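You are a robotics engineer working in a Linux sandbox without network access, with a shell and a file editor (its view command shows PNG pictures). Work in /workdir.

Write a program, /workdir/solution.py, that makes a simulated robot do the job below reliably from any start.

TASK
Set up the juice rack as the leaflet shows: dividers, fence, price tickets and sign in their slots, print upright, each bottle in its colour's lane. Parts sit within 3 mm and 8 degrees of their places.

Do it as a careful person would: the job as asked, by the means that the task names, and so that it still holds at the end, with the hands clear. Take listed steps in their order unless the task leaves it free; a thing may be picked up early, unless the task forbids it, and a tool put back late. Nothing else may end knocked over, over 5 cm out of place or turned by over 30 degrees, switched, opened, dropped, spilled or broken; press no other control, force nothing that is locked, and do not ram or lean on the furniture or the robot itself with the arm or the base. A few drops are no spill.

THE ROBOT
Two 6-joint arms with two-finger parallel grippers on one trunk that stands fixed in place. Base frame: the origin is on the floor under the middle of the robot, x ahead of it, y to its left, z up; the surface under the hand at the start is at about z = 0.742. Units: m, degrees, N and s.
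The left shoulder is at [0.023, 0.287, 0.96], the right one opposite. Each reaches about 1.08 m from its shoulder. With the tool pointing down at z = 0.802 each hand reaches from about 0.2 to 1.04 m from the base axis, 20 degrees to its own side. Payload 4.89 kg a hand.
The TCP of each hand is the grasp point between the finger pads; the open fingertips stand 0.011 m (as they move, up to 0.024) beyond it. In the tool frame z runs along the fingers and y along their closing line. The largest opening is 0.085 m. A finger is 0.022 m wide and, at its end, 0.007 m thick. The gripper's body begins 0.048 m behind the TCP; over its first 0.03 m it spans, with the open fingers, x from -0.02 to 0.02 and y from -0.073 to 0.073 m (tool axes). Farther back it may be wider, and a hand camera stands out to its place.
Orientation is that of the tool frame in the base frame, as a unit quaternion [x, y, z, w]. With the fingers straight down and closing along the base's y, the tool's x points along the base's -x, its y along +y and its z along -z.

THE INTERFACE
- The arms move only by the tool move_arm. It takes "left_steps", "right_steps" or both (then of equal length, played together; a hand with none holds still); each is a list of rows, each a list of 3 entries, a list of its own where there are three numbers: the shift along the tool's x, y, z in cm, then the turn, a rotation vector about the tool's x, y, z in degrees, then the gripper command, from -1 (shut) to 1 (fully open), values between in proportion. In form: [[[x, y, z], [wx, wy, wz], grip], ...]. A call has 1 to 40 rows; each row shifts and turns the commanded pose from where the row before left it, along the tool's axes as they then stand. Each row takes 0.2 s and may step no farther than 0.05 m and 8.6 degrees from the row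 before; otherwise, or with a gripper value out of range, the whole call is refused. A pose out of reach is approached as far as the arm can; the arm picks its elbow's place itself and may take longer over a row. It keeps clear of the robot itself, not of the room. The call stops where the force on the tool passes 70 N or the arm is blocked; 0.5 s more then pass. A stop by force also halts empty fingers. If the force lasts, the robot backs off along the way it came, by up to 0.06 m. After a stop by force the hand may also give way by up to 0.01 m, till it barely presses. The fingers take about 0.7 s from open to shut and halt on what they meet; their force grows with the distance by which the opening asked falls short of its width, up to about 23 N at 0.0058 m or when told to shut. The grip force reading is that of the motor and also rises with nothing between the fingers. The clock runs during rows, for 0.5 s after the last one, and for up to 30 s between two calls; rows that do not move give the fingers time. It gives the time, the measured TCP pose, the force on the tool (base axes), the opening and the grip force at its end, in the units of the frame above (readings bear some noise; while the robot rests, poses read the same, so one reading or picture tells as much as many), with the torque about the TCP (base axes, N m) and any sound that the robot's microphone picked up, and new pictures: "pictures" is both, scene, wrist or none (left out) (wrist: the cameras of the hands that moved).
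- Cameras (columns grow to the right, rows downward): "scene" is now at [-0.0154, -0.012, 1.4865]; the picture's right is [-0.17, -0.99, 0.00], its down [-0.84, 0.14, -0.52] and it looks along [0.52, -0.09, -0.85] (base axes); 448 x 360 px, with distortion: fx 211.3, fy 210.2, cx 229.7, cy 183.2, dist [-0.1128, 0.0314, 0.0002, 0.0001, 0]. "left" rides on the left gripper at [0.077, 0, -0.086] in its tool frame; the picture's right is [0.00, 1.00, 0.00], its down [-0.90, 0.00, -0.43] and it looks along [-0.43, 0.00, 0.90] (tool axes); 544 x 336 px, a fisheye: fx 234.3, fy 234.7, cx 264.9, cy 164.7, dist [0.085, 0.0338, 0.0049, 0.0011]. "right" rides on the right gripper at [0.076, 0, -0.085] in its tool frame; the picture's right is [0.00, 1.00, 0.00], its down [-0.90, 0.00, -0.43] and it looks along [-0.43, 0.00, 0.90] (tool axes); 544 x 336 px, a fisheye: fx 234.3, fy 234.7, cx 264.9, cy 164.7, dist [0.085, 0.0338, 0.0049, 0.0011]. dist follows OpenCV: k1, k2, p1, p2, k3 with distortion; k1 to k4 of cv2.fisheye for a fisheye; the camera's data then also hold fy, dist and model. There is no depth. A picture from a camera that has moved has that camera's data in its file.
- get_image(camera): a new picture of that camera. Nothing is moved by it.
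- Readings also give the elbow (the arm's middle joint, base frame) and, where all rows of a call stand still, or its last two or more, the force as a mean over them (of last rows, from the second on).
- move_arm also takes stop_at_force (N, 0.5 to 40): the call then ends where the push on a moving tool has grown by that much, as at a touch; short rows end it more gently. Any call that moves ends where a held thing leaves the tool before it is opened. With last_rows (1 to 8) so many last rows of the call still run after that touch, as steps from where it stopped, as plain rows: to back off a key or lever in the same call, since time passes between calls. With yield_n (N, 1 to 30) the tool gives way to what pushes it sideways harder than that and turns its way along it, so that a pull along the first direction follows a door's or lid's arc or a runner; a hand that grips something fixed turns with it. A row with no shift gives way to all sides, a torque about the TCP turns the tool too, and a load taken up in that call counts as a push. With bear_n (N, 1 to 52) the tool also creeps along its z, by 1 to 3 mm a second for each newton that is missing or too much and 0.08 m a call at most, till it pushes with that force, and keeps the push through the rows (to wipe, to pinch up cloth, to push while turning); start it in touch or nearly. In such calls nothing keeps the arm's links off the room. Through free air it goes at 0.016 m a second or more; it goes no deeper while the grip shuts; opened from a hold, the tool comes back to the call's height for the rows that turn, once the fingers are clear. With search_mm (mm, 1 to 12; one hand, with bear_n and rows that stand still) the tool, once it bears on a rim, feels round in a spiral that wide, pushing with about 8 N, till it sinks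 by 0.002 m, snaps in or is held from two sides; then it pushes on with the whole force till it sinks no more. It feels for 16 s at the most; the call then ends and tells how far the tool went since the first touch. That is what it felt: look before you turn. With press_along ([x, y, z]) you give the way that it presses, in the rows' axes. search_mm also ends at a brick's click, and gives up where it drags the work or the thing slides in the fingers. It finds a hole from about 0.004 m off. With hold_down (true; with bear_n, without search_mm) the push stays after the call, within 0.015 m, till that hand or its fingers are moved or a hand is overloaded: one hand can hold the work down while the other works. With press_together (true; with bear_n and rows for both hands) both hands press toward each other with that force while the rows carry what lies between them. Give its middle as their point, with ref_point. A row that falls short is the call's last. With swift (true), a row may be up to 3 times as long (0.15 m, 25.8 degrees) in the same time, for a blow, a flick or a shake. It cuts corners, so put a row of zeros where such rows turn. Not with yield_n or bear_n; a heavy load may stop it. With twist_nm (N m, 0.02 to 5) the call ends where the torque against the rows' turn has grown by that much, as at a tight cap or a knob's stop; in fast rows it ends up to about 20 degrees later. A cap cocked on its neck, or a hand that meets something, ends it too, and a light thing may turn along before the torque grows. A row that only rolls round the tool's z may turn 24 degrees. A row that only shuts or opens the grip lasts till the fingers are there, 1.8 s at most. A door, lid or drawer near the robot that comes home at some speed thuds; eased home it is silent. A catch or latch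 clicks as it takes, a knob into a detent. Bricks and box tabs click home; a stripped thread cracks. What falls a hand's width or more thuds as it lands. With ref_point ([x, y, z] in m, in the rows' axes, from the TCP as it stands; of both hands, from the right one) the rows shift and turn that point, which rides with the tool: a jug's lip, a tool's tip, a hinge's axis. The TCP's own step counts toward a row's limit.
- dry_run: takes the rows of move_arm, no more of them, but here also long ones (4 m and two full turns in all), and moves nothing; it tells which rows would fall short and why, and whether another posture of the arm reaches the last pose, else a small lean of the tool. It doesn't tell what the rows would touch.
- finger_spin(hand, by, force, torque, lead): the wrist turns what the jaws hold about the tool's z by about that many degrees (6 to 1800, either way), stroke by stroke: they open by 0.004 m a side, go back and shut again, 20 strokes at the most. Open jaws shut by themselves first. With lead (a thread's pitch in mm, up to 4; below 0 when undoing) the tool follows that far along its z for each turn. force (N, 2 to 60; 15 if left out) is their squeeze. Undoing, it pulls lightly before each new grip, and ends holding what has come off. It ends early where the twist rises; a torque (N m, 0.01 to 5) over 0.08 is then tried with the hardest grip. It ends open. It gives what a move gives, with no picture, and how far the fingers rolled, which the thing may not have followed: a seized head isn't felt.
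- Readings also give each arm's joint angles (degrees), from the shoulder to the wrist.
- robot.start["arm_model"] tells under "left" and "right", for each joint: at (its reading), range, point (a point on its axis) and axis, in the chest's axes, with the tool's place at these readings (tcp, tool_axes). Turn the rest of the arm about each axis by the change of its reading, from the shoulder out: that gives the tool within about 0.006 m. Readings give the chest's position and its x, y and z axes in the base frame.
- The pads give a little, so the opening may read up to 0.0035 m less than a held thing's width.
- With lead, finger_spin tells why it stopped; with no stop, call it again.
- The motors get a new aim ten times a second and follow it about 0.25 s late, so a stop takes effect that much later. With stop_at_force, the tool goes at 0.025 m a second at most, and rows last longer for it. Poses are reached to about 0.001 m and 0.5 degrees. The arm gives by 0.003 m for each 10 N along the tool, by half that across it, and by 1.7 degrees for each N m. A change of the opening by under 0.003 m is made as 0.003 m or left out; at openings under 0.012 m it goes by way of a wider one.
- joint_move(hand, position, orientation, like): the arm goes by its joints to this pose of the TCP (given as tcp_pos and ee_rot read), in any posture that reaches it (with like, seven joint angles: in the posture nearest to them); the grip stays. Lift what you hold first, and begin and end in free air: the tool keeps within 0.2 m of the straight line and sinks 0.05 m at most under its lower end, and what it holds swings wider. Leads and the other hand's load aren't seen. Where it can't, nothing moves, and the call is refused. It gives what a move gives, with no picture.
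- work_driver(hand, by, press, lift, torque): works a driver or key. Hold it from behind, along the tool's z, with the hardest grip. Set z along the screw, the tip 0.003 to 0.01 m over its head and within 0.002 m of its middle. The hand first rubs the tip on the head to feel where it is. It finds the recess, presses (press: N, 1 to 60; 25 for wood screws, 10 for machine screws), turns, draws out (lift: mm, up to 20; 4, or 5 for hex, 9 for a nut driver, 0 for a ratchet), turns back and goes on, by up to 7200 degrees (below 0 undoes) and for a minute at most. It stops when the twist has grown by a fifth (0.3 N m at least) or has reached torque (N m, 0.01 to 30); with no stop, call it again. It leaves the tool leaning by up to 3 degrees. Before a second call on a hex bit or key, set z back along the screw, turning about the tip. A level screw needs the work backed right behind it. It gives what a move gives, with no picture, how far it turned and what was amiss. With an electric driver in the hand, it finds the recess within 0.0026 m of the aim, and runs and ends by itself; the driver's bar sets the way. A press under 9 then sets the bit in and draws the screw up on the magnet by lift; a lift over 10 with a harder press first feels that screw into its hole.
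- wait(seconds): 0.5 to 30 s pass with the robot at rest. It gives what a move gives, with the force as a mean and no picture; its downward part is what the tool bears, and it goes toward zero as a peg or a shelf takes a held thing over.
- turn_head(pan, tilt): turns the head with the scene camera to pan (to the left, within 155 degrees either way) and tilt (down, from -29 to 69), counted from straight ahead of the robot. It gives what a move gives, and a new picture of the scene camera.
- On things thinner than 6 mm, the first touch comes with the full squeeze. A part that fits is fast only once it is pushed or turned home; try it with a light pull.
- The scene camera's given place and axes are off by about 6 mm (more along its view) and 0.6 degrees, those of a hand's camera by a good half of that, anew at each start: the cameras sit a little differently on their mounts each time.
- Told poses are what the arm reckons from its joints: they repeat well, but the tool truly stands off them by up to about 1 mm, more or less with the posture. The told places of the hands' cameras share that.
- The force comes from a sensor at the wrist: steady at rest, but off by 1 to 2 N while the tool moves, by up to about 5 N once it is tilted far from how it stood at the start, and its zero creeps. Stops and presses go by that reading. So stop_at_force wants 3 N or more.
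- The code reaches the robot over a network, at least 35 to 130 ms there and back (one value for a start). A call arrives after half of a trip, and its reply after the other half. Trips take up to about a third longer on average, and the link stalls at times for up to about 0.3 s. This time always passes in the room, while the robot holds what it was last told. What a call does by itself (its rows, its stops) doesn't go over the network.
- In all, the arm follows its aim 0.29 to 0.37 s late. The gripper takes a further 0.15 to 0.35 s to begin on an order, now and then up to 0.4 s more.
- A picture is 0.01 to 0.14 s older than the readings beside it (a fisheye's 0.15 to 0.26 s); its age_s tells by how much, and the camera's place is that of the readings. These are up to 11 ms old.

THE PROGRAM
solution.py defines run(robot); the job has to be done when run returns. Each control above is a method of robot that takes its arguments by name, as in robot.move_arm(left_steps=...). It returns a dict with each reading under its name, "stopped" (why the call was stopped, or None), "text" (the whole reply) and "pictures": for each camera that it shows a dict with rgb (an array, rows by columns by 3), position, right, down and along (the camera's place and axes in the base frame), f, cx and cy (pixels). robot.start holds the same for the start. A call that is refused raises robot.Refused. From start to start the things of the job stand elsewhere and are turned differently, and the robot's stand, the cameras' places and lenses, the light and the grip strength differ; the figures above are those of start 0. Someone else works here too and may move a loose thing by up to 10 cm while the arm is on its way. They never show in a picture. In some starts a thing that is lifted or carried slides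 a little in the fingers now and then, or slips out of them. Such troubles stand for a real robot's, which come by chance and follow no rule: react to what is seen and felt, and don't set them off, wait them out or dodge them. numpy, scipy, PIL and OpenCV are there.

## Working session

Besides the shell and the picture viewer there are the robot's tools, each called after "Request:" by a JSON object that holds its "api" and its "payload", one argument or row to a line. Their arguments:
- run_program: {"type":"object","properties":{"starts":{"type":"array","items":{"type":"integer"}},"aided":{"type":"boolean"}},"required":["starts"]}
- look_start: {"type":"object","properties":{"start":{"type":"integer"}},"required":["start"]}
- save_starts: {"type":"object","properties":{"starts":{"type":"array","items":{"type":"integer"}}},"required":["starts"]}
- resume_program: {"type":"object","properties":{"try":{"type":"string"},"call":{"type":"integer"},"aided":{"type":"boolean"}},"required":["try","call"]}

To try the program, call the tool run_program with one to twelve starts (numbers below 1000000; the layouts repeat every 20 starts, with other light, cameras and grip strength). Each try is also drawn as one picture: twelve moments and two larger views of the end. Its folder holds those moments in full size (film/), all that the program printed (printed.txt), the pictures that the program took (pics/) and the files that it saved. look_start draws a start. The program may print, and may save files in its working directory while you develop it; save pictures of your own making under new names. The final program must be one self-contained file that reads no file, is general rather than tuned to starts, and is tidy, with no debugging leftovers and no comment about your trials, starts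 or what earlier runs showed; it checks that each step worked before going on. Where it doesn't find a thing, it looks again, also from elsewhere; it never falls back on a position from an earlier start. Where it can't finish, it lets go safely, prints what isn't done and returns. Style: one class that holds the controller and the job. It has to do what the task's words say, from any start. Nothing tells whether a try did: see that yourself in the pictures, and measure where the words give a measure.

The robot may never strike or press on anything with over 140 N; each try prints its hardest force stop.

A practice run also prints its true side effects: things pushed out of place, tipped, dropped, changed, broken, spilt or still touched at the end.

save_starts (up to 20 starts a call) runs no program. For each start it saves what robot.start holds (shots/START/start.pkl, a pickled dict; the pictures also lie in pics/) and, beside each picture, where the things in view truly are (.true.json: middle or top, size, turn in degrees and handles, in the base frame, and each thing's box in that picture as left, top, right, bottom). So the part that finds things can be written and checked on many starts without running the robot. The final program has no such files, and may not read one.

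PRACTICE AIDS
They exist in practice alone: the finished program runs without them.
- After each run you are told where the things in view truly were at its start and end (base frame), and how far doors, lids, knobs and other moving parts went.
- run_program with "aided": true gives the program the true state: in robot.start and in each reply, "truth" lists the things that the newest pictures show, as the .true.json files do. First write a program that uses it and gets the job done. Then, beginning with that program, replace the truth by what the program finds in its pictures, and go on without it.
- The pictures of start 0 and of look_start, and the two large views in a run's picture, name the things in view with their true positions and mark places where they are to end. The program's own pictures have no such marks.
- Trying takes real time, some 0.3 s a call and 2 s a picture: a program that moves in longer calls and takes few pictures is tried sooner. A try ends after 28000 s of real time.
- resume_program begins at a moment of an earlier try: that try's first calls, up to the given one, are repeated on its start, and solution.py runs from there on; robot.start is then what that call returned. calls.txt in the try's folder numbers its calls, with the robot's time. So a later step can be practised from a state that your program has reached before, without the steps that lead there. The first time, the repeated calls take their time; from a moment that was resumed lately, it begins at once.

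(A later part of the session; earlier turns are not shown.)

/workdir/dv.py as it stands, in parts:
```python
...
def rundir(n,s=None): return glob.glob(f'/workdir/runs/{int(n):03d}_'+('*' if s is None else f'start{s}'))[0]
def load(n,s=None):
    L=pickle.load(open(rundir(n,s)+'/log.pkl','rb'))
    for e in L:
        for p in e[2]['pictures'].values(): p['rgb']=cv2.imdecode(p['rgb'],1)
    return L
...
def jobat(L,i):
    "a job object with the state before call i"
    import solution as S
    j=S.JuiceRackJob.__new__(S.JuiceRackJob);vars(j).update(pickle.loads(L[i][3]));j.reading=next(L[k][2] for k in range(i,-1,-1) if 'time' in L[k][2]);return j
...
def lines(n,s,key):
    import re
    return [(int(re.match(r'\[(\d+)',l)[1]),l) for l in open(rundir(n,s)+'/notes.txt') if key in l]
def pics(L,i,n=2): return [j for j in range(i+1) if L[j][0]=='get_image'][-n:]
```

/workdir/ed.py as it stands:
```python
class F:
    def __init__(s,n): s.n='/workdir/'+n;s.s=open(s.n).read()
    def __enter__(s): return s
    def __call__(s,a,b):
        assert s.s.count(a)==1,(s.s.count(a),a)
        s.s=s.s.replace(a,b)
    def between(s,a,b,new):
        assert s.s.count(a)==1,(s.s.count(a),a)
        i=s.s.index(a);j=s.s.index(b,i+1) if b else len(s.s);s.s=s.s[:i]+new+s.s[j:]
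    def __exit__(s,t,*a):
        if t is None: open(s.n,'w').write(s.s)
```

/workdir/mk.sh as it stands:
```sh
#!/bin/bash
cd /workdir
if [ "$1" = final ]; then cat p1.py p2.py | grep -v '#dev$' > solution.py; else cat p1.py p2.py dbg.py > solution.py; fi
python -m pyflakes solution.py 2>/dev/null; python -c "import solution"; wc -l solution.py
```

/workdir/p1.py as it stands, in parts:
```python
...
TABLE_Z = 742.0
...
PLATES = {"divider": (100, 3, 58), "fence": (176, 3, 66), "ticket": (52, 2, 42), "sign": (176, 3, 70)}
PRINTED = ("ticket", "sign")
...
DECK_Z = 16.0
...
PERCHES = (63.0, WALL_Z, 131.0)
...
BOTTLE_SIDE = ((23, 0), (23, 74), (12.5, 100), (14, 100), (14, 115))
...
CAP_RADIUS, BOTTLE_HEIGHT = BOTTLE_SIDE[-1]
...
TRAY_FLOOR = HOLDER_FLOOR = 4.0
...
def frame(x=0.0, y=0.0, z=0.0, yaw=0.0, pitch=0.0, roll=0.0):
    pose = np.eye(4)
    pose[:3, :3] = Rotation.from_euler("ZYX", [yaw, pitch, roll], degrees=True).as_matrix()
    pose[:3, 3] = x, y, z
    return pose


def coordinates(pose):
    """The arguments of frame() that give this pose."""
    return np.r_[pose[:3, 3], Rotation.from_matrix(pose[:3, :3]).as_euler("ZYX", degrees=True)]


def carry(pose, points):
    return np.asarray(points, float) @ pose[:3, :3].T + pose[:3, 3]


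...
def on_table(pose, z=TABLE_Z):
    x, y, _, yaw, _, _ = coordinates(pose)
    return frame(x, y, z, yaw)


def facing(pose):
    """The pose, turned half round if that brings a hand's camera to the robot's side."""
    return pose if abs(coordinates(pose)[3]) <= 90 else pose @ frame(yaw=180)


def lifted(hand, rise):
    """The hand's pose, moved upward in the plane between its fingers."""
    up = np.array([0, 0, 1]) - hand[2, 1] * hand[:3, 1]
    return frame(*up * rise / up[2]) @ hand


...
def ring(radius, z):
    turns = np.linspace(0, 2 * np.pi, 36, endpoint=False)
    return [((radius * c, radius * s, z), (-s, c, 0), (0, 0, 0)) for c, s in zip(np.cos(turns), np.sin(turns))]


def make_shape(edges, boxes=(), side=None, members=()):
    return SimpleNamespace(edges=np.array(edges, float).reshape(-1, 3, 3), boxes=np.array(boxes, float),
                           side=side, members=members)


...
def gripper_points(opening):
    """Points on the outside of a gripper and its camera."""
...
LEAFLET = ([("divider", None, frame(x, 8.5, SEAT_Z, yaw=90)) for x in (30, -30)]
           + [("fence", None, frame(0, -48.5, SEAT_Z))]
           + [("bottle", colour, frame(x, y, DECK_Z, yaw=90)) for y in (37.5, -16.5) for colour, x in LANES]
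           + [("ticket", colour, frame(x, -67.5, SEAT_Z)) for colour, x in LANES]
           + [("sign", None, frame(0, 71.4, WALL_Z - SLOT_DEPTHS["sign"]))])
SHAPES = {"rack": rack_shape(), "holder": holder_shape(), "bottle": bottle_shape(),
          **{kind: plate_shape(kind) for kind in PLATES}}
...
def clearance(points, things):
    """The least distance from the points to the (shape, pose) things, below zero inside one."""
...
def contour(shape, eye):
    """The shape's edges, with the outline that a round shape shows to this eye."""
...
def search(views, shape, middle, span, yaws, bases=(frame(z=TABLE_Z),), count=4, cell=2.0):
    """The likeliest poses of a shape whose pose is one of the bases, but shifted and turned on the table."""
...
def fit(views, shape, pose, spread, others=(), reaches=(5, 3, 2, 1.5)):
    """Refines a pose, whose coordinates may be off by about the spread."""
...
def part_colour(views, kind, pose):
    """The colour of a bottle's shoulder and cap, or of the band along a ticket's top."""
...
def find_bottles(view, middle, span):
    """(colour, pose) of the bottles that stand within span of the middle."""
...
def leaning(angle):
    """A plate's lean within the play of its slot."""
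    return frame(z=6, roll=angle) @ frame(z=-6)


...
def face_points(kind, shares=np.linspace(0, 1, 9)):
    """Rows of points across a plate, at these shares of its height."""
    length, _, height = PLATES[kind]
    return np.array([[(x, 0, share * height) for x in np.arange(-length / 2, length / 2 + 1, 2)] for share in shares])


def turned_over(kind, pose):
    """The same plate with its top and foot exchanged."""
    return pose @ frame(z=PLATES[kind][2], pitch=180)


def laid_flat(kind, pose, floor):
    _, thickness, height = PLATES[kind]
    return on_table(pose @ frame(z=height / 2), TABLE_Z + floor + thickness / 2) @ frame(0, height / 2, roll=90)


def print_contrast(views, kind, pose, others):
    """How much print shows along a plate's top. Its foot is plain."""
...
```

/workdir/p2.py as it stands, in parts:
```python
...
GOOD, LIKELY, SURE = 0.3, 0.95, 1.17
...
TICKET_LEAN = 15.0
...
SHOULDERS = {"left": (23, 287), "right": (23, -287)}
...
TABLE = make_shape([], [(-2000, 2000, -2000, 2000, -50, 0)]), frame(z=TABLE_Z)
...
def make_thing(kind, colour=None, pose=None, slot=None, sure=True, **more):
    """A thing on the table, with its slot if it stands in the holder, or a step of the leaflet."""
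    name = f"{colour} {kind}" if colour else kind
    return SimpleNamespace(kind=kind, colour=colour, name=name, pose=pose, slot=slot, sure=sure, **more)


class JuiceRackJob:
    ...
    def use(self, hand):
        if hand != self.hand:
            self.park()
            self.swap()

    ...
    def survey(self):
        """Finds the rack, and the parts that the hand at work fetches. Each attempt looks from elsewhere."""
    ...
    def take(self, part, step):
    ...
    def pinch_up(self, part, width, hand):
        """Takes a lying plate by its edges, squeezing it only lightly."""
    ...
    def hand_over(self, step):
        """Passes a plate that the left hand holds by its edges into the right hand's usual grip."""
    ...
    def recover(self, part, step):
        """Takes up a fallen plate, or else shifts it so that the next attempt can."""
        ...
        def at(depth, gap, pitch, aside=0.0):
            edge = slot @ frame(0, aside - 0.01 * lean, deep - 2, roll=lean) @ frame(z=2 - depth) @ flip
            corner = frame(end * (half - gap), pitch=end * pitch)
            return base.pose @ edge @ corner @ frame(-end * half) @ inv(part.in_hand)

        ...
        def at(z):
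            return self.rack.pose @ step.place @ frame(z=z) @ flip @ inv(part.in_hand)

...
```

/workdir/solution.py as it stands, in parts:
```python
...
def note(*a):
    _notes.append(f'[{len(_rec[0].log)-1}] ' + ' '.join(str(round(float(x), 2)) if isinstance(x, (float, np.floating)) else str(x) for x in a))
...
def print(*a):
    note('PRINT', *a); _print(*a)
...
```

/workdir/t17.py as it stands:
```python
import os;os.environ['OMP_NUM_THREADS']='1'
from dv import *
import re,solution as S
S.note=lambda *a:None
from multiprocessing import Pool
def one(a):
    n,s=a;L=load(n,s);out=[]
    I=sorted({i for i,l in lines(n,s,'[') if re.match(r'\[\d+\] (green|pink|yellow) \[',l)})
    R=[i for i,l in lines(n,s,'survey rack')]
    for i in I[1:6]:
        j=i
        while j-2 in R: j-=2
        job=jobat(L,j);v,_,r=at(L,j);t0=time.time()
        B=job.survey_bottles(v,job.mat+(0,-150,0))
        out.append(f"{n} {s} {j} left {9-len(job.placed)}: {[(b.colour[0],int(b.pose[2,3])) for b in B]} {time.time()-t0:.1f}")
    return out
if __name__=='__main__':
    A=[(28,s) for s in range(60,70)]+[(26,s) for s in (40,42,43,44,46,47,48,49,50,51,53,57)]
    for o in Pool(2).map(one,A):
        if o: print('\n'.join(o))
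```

View /workdir/tmp/a.png

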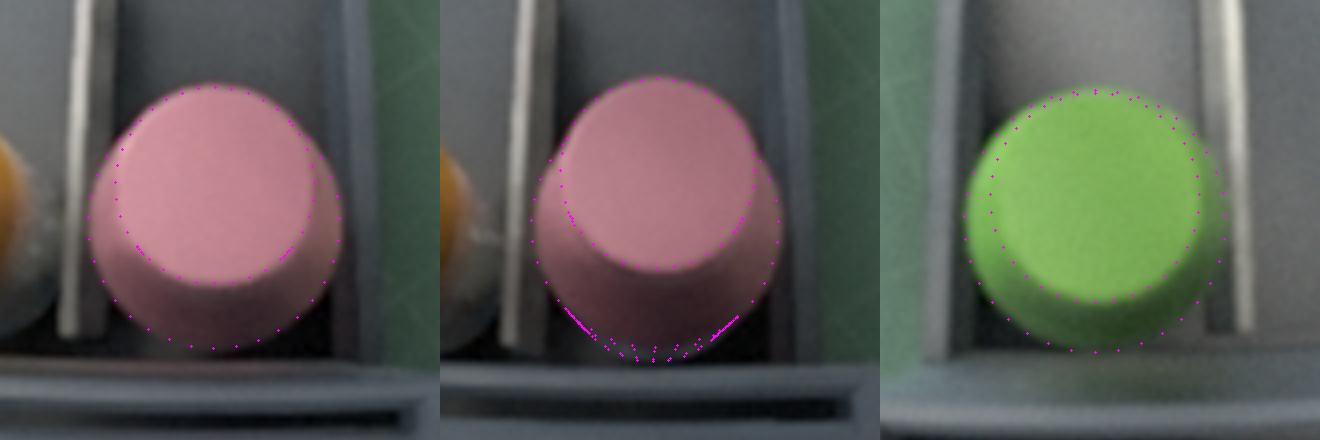

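```bash
cd /workdir && python - <<'E'
from ed import F
with F('p1.py') as r:
    r.between('def find_bottles(','def leaning(','''def find_bottles(view, middle, span, floor):
    """(colour, pose) of the bottles within span of the middle that stand about this high over the table."""
    shape, from_above = SHAPES["bottle"], make_shape(ring(*BOTTLE_SIDE[1]) + ring(*BOTTLE_SIDE[-1]))
    spread = 4, 4, 1, 0, 0, 0
    fits = [fit([view], shape, guess, spread, reaches=(3, 2, 1.5))
            for guess in search([view], from_above, middle, span, [0], [frame(z=TABLE_Z + floor)], count=200)
            if part_colour([view], "bottle", guess)]
    bottles = []
    for result in sorted(fits, key=lambda result: -result.quality):
        if all(norm((result.pose - pose)[:2, 3]) > 44 for _, pose in bottles):
            result = fit([view], shape, result.pose, spread, [(shape, pose) for _, pose in bottles], (2, 1.5))
            colour = part_colour([view], "bottle", result.pose)
            if colour and result.quality > 0.3:
                bottles.append((colour, on_table(result.pose, TABLE_Z + floor)))
    return bottles


''')
with F('p2.py') as r:
    r.between('''        taken = [self.rack.pose @ step.place for''','''    def survey_plates''','''        def in_rack(pose):
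            return clearance(pose[None, :3, 3], [(SHAPES["rack"], self.rack.pose)]) < 15

        taken = [self.rack.pose @ step.place for step in self.placed if step.kind == "bottle"]
        astray = [(colour, pose) for colour, pose in find_bottles(view, self.rack.pose[:3, 3], 90, DECK_Z)
                  if in_rack(pose) and all(norm((pose - place)[:2, 3]) > 35 for place in taken)]
        waiting = [(colour, pose) for colour, pose in find_bottles(view, middle, 250, TRAY_FLOOR) if not in_rack(pose)]
        for colour, pose in astray + waiting: note(colour, pose[:3, 3]) #dev
        return [make_thing("bottle", colour, pose) for colour, pose in astray + waiting]

''')
    r('''SHOULDERS = {"left": (23, 287), "right": (23, -287)}
REACH = 795.0
''','''SHOULDERS = {"left": (23, 287, 960), "right": (23, -287, 960)}
# The wrist in a hand's frame, how far it may be from the shoulder, and its least x in front of the trunk.
WRIST, REACH, TRUNK_FRONT = (0, 0, 250), 830.0, 140.0
''')
    r('''class JuiceRackJob:''','''def strain(hand, *poses):
    """How far the worst of these poses lies beyond what the hand reaches with ease."""
    wrists = np.array([carry(pose, WRIST) for pose in poses])
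    return max(0, norm(wrists - SHOULDERS[hand], axis=1).max() - REACH, TRUNK_FRONT - wrists[:, 0].min())


class JuiceRackJob:''')
    r('''380 if self.hand == "left" else -450, 290)''','''450 if self.hand == "left" else -450, 290)''')
    r('''        to_wrist = carry(pose, (0, 0, 250))[:2] - SHOULDERS[self.hand]
        pose = frame(*to_wrist * min(0, REACH / norm(to_wrist) - 1)) @ pose
''','''        to_wrist = (carry(pose, WRIST) - SHOULDERS[self.hand])[:2]
        pose = frame(*to_wrist * min(0, 0.96 * REACH / norm(to_wrist) - 1)) @ pose
''')
    r('''        if result.merit < LIKELY or (colour != step.colour and (colour or result.merit < 1.4)):
            return None, False
        part = make_thing(step.kind, step.colour, result.pose, sure=result.merit > SURE)
''','''        merit = result.merit + 0.35 * (step.kind == "bottle" and colour == step.colour)
        if merit < LIKELY or (colour != step.colour and (colour or merit < 1.4)):
            return None, False
        part = make_thing(step.kind, step.colour, result.pose, sure=merit > SURE)
''')
    r('''            best = max(best, (min(6, room, 5 * room - 8) - cost, inv''','''            cost += 0.3 * strain(self.hand, *hands, *[lifted(hand, 130) for hand in hands])
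            best = max(best, (min(6, room, 5 * room - 8) - cost, inv''')
    r('aside - 0.01 * lean','aside + 0.02 * lean')
    r('> 0.3 * floor + 0.7:','> 1.75:')
    r('''        if not self.held:
            self.use("right" if step.kind == "bottle" else "left")
        if self.attempt:
            self.survey()
''','''        hands = ("right", "left") if step.kind == "bottle" else ("left", "right")
        if self.attempt:
            self.use(self.hand if self.held else hands[0])
            self.survey()
''')
    r('''            if part.pose[2, 2] > 0.85:
                self.take(part, step)
''','''            if part.pose[2, 2] > 0.85:
                place = self.rack.pose @ step.place @ frame(roll=TICKET_LEAN * (step.kind == "ticket"))
                self.use(min(hands, key=lambda hand: strain(hand, lifted(part.pose, 190), lifted(place, 190))))
                self.take(part, step)
''')
E
./mk.sh; sed -i 's/A=\[(28,s) for s in range(60,70)\]+/A=[(29,s) for s in (70,77,79)]+[(28,s) for s in range(60,64)]+/' t17.py; python t17.py; python - <<'E'
from dv import *
import solution as S
S.note=lambda *a:None
for n,ss in ((28,range(60,70)),(29,range(70,80))):
  for s in ss:
    L=pickle.load(open(rundir(n,s)+'/log.pkl','rb'));i=lines(n,s,'divider grip')[0][0]+1;j=jobat(L,i);o=''
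    for k,c,p in LEAFLET:
        part=[q for q in j.stock if (q.kind,q.colour)==(k,c)][0];place=j.rack.pose@p@frame(roll=15*(k=='ticket'))
        a=[S.strain(h,lifted(part.pose,190),lifted(place,190)) for h in (('right','left') if k=='bottle' else ('left','right'))]
        if a[0]: o+=f' {c} {k} {a[0]:.0f}/{a[1]:.0f};'
    if o: print(s,o)
E
```

```text
1252 solution.py
29 70 122 left 4: [('y', 746), ('p', 746), ('g', 746), ('p', 746)] 0.6
29 77 131 left 4: [('y', 746), ('p', 746), ('g', 746)] 0.7
29 77 152 left 4: [('p', 746), ('g', 746), ('y', 746)] 0.7
29 77 171 left 4: [('p', 746), ('y', 746), ('g', 746)] 0.6
29 79 101 left 6: [('p', 746), ('y', 746), ('g', 746), ('y', 746), ('p', 746)] 1.1
29 79 169 left 1: [('p', 746)] 0.8
28 60 130 left 3: [('y', 746), ('p', 746), ('g', 746)] 0.5
28 61 110 left 5: [('y', 746), ('p', 746), ('p', 746), ('y', 746), ('g', 746)] 0.9
28 62 122 left 4: [('p', 746), ('y', 746), ('p', 746), ('g', 746)] 0.3
28 62 143 left 3: [('p', 746), ('y', 746), ('g', 746)] 0.4
28 62 143 left 3: [('p', 746), ('y', 746), ('g', 746)] 0.4
28 63 190 left 2: [('y', 746), ('p', 746)] 0.8
28 63 215 left 1: [('p', 746)] 0.8
26 40 233 left 2: [('p', 746), ('y', 746)] 0.5
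26 42 134 left 5: [('y', 746), ('p', 746), ('p', 746), ('g', 746)] 0.4
26 42 140 left 5: [('g', 746), ('p', 746), ('y', 746), ('p', 746)] 0.8
26 42 144 left 5: [('p', 746), ('g', 746), ('y', 746), ('p', 746)] 0.5
26 42 150 left 5: [('y', 746), ('p', 746), ('p', 746), ('g', 746)] 0.8
26 42 156 left 5: [('y', 746), ('p', 746), ('g', 746), ('p', 746)] 0.8
26 49 212 left 6: [('g', 758), ('g', 746), ('p', 746), ('y', 746), ('y', 746), ('p', 746)] 0.8
26 53 102 left 6: [('g', 758), ('y', 746), ('p', 746), ('g', 746), ('y', 746), ('p', 746)] 0.7
26 53 158 left 3: [('y', 746), ('p', 746), ('g', 746)] 1.2
72  green ticket 53/0; yellow ticket 24/0;
```

```bash
cd /workdir && python - <<'E'
from ed import F
with F('p1.py') as r:
    r('def find_bottles(view, middle, span, floor):','def find_bottles(view, middle, span, floor, others):')
    r('fit([view], shape, guess, spread, reaches=(3, 2, 1.5))','fit([view], shape, guess, spread, others, (3, 2, 1.5))')
    r('spread, [(shape, pose) for _, pose in bottles], (2, 1.5))','spread, others + [(shape, pose) for _, pose in bottles], (2, 1.5))')
with F('p2.py') as r:
    r.between('''        def in_rack(pose):''','''        for colour, pose in astray + waiting: note''','''        def in_rack(pose):
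            return clearance(pose[None, :3, 3], rack) < 15

        rack = [(SHAPES["rack"], self.rack.pose)]
        taken = [self.rack.pose @ step.place for step in self.placed if step.kind == "bottle"]
        astray = [(colour, pose) for colour, pose in find_bottles(view, self.rack.pose[:3, 3], 90, DECK_Z, rack)
                  if in_rack(pose) and all(norm((pose - place)[:2, 3]) > 35 for place in taken)]
        waiting = [(colour, pose) for colour, pose in find_bottles(view, middle, 250, TRAY_FLOOR, rack)
                   if not in_rack(pose)]
''')
E
./mk.sh; python t17.py | grep -E '758|^29'; cat inj.py; grep -h -A3 DROP runs/027*/notes.txt | grep -E 'DROP' | cut -c1-330
```

```text
1254 solution.py
29 70 122 left 4: [('y', 746), ('p', 746), ('g', 746), ('p', 746)] 0.7
29 77 131 left 4: [('y', 746), ('p', 746), ('g', 746)] 0.8
29 77 152 left 4: [('p', 758), ('p', 746), ('g', 746), ('y', 746)] 0.9
29 77 171 left 4: [('p', 746), ('y', 746), ('g', 746)] 0.5
29 79 101 left 6: [('p', 746), ('y', 746), ('g', 746), ('y', 746), ('p', 746)] 0.8
29 79 169 left 1: [('p', 746)] 0.6
26 42 140 left 5: [('y', 758), ('g', 746), ('p', 746), ('y', 746), ('p', 746)] 0.8
26 42 150 left 5: [('y', 758), ('y', 746), ('p', 746), ('p', 746), ('g', 746)] 0.8
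26 49 212 left 6: [('g', 758), ('g', 746), ('p', 746), ('y', 746), ('y', 746), ('p', 746)] 0.5
26 53 102 left 6: [('g', 758), ('y', 746), ('p', 746), ('g', 746), ('y', 746), ('p', 746)] 0.6

_rng = None; _seen = {}
_feel = JuiceRackJob.feel
def _inject(self, *goals, **kw):
    global _rng
    if _rng is None: _rng = np.random.default_rng(SEED + int(np.asarray(self.robot.start['pictures']['scene']['rgb']).sum()))
    k = len(self.placed); p = self.held
    if p and goals and p.kind == LEAFLET[k][0]:
        if k not in _seen: _seen[k] = _rng.choice(['lift', 'transit', 'down'], p=MODES) if _rng.random() < CHANCE[p.kind] else None
        mode = _seen[k]
        if (mode in ('lift', 'transit') and kw.get('pace') == 25) or (mode == 'down' and kw.get('pace') == 5 and kw.get('force') == 6):
            _seen[k] = None; mix = lambda a, b, u: frame(*coordinates(a) * (1 - u) + coordinates(b) * u)
            off = frame(_rng.uniform(-2, 2), _rng.choice([-1, 1]) * _rng.uniform(1.5, 3.5)); u = _rng.uniform(.1, .9); nxt = []
            if mode == 'lift': _feel(self, mix(self.aim, goals[0], .4 + u / 2) @ off, pace=25)
            elif mode == 'down': _feel(self, mix(self.aim, goals[0], u * .8) @ off, pace=5)
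            else:
                _feel(self, goals[0], mix(goals[0], goals[1], u * .6), pace=25); nxt = [goals[1]]
            self.held = None; _feel(self, *nxt, opening=self.width() + 5, pace=15, rest=3); self.last_seen = self.aim
            note('INJECT', p.name, mode)
            raise RuntimeError(f'[injected {mode}]')
    return _feel(self, *goals, **kw)
JuiceRackJob.feel = _inject
def print(*a):
    note('PRINT', *a)
    if 'Giving' in a[0]: _print(a[0][:70])
[27] DROP yellow transit 0.22 [416.09 -74.35 758.  ] [('y', [0.315, -0.011, 0.765], 90)]
[43] DROP pink transit 0.06 [449.55 -68.36 758.  ] [('p', [0.451, -0.182, 0.799], 51), ('y', [0.315, -0.011, 0.765], 90), ('g', [0.468, -0.252, 0.797], 53)]
[27] DROP yellow transit 0.1 [ 511.35 -141.41  758.  ] [('y', [0.374, 0.026, 0.765], 90)]
[43] DROP pink transit 0.32 [ 546.87 -150.86  758.  ] [('p', [0.577, -0.231, 0.784], 117), ('y', [0.374, 0.026, 0.765], 90)]
[27] DROP pink transit 0.63 [467.6  -91.69 758.  ] [('p', [0.457, -0.047, 0.815], 0)]
[49] DROP yellow lift 0.56 [ 429.53 -258.03  758.  ] [('p', [0.457, -0.047, 0.815], 0)]
[27] DROP pink transit 0.55 [ 497.3  -228.08  758.  ] [('p', [0.432, -0.172, 0.765], 90)]
[43] DROP yellow transit 0.42 [ 470.26 -182.57  758.  ] [('p', [0.429, -0.193, 0.765], 90), ('y', [0.417, -0.134, 0.773], 108)]
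[59] DROP green lift 0.59 [ 532.18 -312.74  758.  ] [('p', [0.429, -0.193, 0.765], 90), ('y', [0.417, -0.134, 0.773], 108)]
[27] DROP pink transit 0.41 [ 466.04 -191.16  758.  ] [('p', [0.528, -0.248, 0.789], 95)]
[43] DROP green transit 0.62 [ 481.66 -165.72  758.  ] [('p', [0.528, -0.248, 0.789], 95), ('g', [0.461, -0.108, 0.815], 0)]
[59] DROP yellow lift 0.07 [ 405.71 -246.49  758.  ] [('p', [0.528, -0.248, 0.789], 95), ('g', [0.461, -0.108, 0.815], 0)]
[27] DROP pink transit 0.45 [412.4  -47.64 758.  ] [('p', [0.401, -0.099, 0.781], 113), ('g', [0.484, -0.111, 0.783], 74)]
[45] DROP yellow lift 0.73 [353.57 -96.06 758.  ] [('p', [0.401, -0.099, 0.781], 113), ('g', [0.484, -0.111, 0.783], 74)]
```

```bash
cd /workdir && cp p1.py tmp/p1_v30.py && cp p2.py tmp/p2_v30.py && python - <<'E'
from ed import F
with F('p1.py') as r:
    r('''CAP_RADIUS, BOTTLE_HEIGHT = BOTTLE_SIDE[-1]
''','''CAP_RADIUS, BOTTLE_HEIGHT = BOTTLE_SIDE[-1]
SIZES = {"bottle": (46, 46, BOTTLE_HEIGHT), **PLATES}
''')
    r('''    """Rows of points across a plate, at these shares of its height."""
    length, _, height = PLATES[kind]''','''    """Rows of points across a part, at these shares of its height."""
    length, _, height = SIZES[kind]''')
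    r.between('def find_fallen(',None,'''def resting_poses(kind):
    """The ways in which a fallen part may lie, lean or stand, but for its place and turn on the table."""
    length, _, height = SIZES[kind]
    tilts = [(0, roll) for roll in (90, 78, 66, 54, 42, 28, 14, 0)]
    if kind == "bottle":
        tilts, floors = tilts + [(0, 102), (0, 114)], (0, 8, DECK_Z, 24)
    else:
        tilts, floors = tilts + [(np.degrees(rise / length), 90) for rise in (12, 24)], (0, DECK_Z)
    tilts = [frame(pitch=pitch, roll=roll) @ frame(z=-height / 2) for pitch, roll in tilts]
    rests = [(tilt, floor) for tilt in tilts for floor in floors] + [(tilts[0], floor) for floor in PERCHES]
    outline = SHAPES[kind].edges[:, 0]
    return [frame(z=TABLE_Z + floor - carry(tilt, outline)[:, 2].min()) @ tilt for tilt, floor in rests]


def find_fallen(views, kind, colour, middle, span, others):
    """Score and pose of a fallen part within span of the middle, with its upper side toward +y."""
    shape = SHAPES[kind]
    outline, edges = shape.edges[:, 0], contour(shape, (0, 1e4, 0))
    upper_side = make_shape(edges[edges[:, 0, 1] > -2])
    best, best_score = None, 0
    for guess in search(views, upper_side, middle, span, range(0, 360, 3), resting_poses(kind), count=5):
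        result = fit(views, shape, guess, (4, 4, 4, 5, 5, 5), others, (4, 3, 2, 1.5))
        in_view = np.mean([len(match.points) for match in result.matches]) / len(edges)
        score = result.merit + 2 * result.share * in_view
        if (score > best_score and in_view > 0.25 and carry(result.pose, outline)[:, 2].min() > TABLE_Z - 3
                and clearance(carry(result.pose, face_points(kind)[4, 3:-3]) + (0, 0, 3), others) > 0
                and part_colour(views, kind, result.pose) == colour):
            best, best_score = result.pose @ frame(yaw=180 * (result.pose[2, 1] < 0)), score
    if best is None or kind == "bottle":
        return best_score, best
    flats = [laid_flat(kind, best, floor) for floor in (0, DECK_Z)]
    best = next((flat for flat in flats if abs(carry(flat - best, outline)).max() < 3), best)
    return best_score, max(best, turned_over(kind, best), key=lambda pose: (
        print_contrast(views, kind, pose, others) if kind in PRINTED else pose[2, 2] + 0.3 * pose[0, 0]))
''')
E
./mk.sh; cat > t18.py <<'E'
import os;os.environ['OMP_NUM_THREADS']='1'
from dv import *
import re,solution as S
S.note=lambda *a:None
from multiprocessing import Pool
def one(s):
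    L=load(27,s);out=[];done=set()
    for i,l in lines(27,s,'DROP'):
        V=[at(L,j)[0] for j in pics(L,i,4)];job=jobat(L,i)
        T=[t for t in L[i][2]['truth'] if 'juice bottle' in t['name']]
        others=[(SHAPES['rack'],job.rack.pose)]+[(SHAPES['bottle'],frame(*np.array(t['centre'])*1000-(0,0,57))) for t in T if t['tilt']<5]
        for t in T:
            c=np.array(t['centre'])*1000
            if t['tilt']<5 or tuple(c) in done: continue
            done.add(tuple(c));col=t['name'].split()[0];t0=time.time();mid=np.r_[c[:2]+(30,-20),758]
            sc,p=find_fallen(V,'bottle',col,mid,120,others)
            o=f"{s} {i} {col} {t['tilt']} -> {sc:.2f}"+(f" {carry(p,(0,0,57))-c} {coordinates(p)[3:]}" if p is not None else '')+f' {time.time()-t0:.0f}s'
            out.append(o)
    return out
if __name__=='__main__':
    for o in Pool(2).map(one,(0,3,8,12,14,19)): print('\n'.join(o))
E
python t18.py
```

```text
1266 solution.py
0 27 yellow 90 -> 2.07 [-0.5   0.22 -1.07] [172.09   1.13  89.71] 45s
0 43 pink 51 -> 1.68 [-0.24  0.76 -1.86] [ 3.41 -1.67 49.85] 46s
0 43 green 53 -> 1.22 [-38.71  98.49 -24.87] [-87.56   0.35  90.39] 49s
3 27 pink 95 -> 1.62 [-0.08  1.26 -0.73] [37.96 -3.21 94.34] 50s
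8 27 pink 113 -> 1.66 [0.03 0.1  0.57] [-17.22  -0.14 113.5 ] 41s
8 27 green 74 -> 1.85 [-1.18 -0.52 -0.07] [75.82  2.63 73.98] 55s
12 27 yellow 90 -> 1.58 [-1.19  0.23 -1.03] [-89.69  -3.11  91.1 ] 56s
12 43 pink 117 -> 1.89 [-0.24  0.45 -0.89] [  6.6   -2.78 117.92] 58s

19 27 pink 90 -> 2.00 [ 0.17  1.43 -0.71] [-114.72   -2.82   88.86] 49s
19 43 pink 90 -> 1.69 [ 0.07  0.84 -0.13] [-90.14   0.25  90.77] 52s
19 43 yellow 108 -> 1.97 [0.69 0.82 0.64] [-115.64   -0.01  107.44] 50s
```

```bash
cd /workdir && python - <<'E'
from ed import F
with F('p1.py') as r:
    r('''MAT_SIZE = (400, 550)
''','''# What a bottle's colour adds to the merit of a fit, as its rounded edges are faint.
COLOUR_MERIT = 0.45
MAT_SIZE = (400, 550)
''')
    r('score = result.merit + 2 * result.share * in_view\n','score = result.merit + 2 * result.share * in_view + COLOUR_MERIT * (kind == "bottle")\n')
with F('p2.py') as r:
    r('result.merit + 0.35 * (','result.merit + COLOUR_MERIT * (')
    r('"""Looks all round for a lost plate:','"""Looks all round for a lost part:')
    r('frame(z=PLATES[step.kind][2] / 2)','frame(z=SIZES[step.kind][2] / 2)')
    r(' and self.attempt and step.kind in PLATES:',' and self.attempt:')
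    r('''        shape = SHAPES[part.kind]
        if part.kind == "bottle":
            part.pose = frame(*part.pose[:3, 3], yaw=coordinates(facing(self.rack.pose @ step.place))[3])
            grip, spread, opening = frame(z=BOTTLE_HEIGHT + 8), (3, 3, 0.1, 0, 0, 0), 44
        else:
            part.pose = facing(part.pose)
''','''        """Grips a part by its top, after a close look at it."""
        shape, part.pose = SHAPES[part.kind], facing(part.pose)
        if part.kind == "bottle":
            if part.pose[2, 2] > 0.998:
                part.pose = frame(*part.pose[:3, 3], yaw=coordinates(facing(self.rack.pose @ step.place))[3])
            grip, spread, opening = frame(z=BOTTLE_HEIGHT + 8), (3, 3, 0.1, 0, 0, 0), 44
        else:
''')
    r('------ fallen plates','------ fallen parts')
    r('"""Takes a lying plate by its edges, squeezing it only lightly."""','"""Takes a lying part by its sides, squeezing it only lightly."""')
    r('''Passes a plate that the left hand holds by its edges into''','''Passes a part that the left hand holds by its sides into''')
    r('''        self.take(make_thing(part.kind, part.colour, offer), step)
''','''        self.take(make_thing(part.kind, part.colour, offer), step)
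        self.held.pose = facing(on_table(part.pose @ frame(z=SIZES[part.kind][2] / 2)))
''')
    r('''    def recover(self, part, step):
        """Takes up''','''    def take_up_bottle(self, part, step):
        """Takes up a fallen bottle by its body, where the fingers have most room."""
        width, things = SIZES["bottle"][0], self.things() + [TABLE]
        hands = [facing(part.pose @ frame(z=z, roll=-90) @ frame(z=14, yaw=90)) for z in (45, 60, 30, 15)]
        hands.sort(key=lambda hand: -min(3, clearance(carry(hand, gripper_points(width + 6)), things)))
        step.pinches += 1
        self.pinch_up(part, width, hands[(step.pinches - 1) % len(hands)])

    def take_up_plate(self, part, step):
        """Takes up''')
    r('''        self.pinch_up(part, *grips[0])
        self.hand_over(step)
''','''        self.pinch_up(part, *grips[0])
''')
    r('''                self.recover(part, step)
''','''                self.use("left")
                (self.take_up_bottle if step.kind == "bottle" else self.take_up_plate)(part, step)
                self.hand_over(step)
''')
E
./mk.sh; (echo "SEED=5;CHANCE=dict(divider=0,fence=0,ticket=0,sign=0,bottle=.3);MODES=(.0,.9,.1)"; cat inj.py) >> solution.py
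```

```text
1279 solution.py
```

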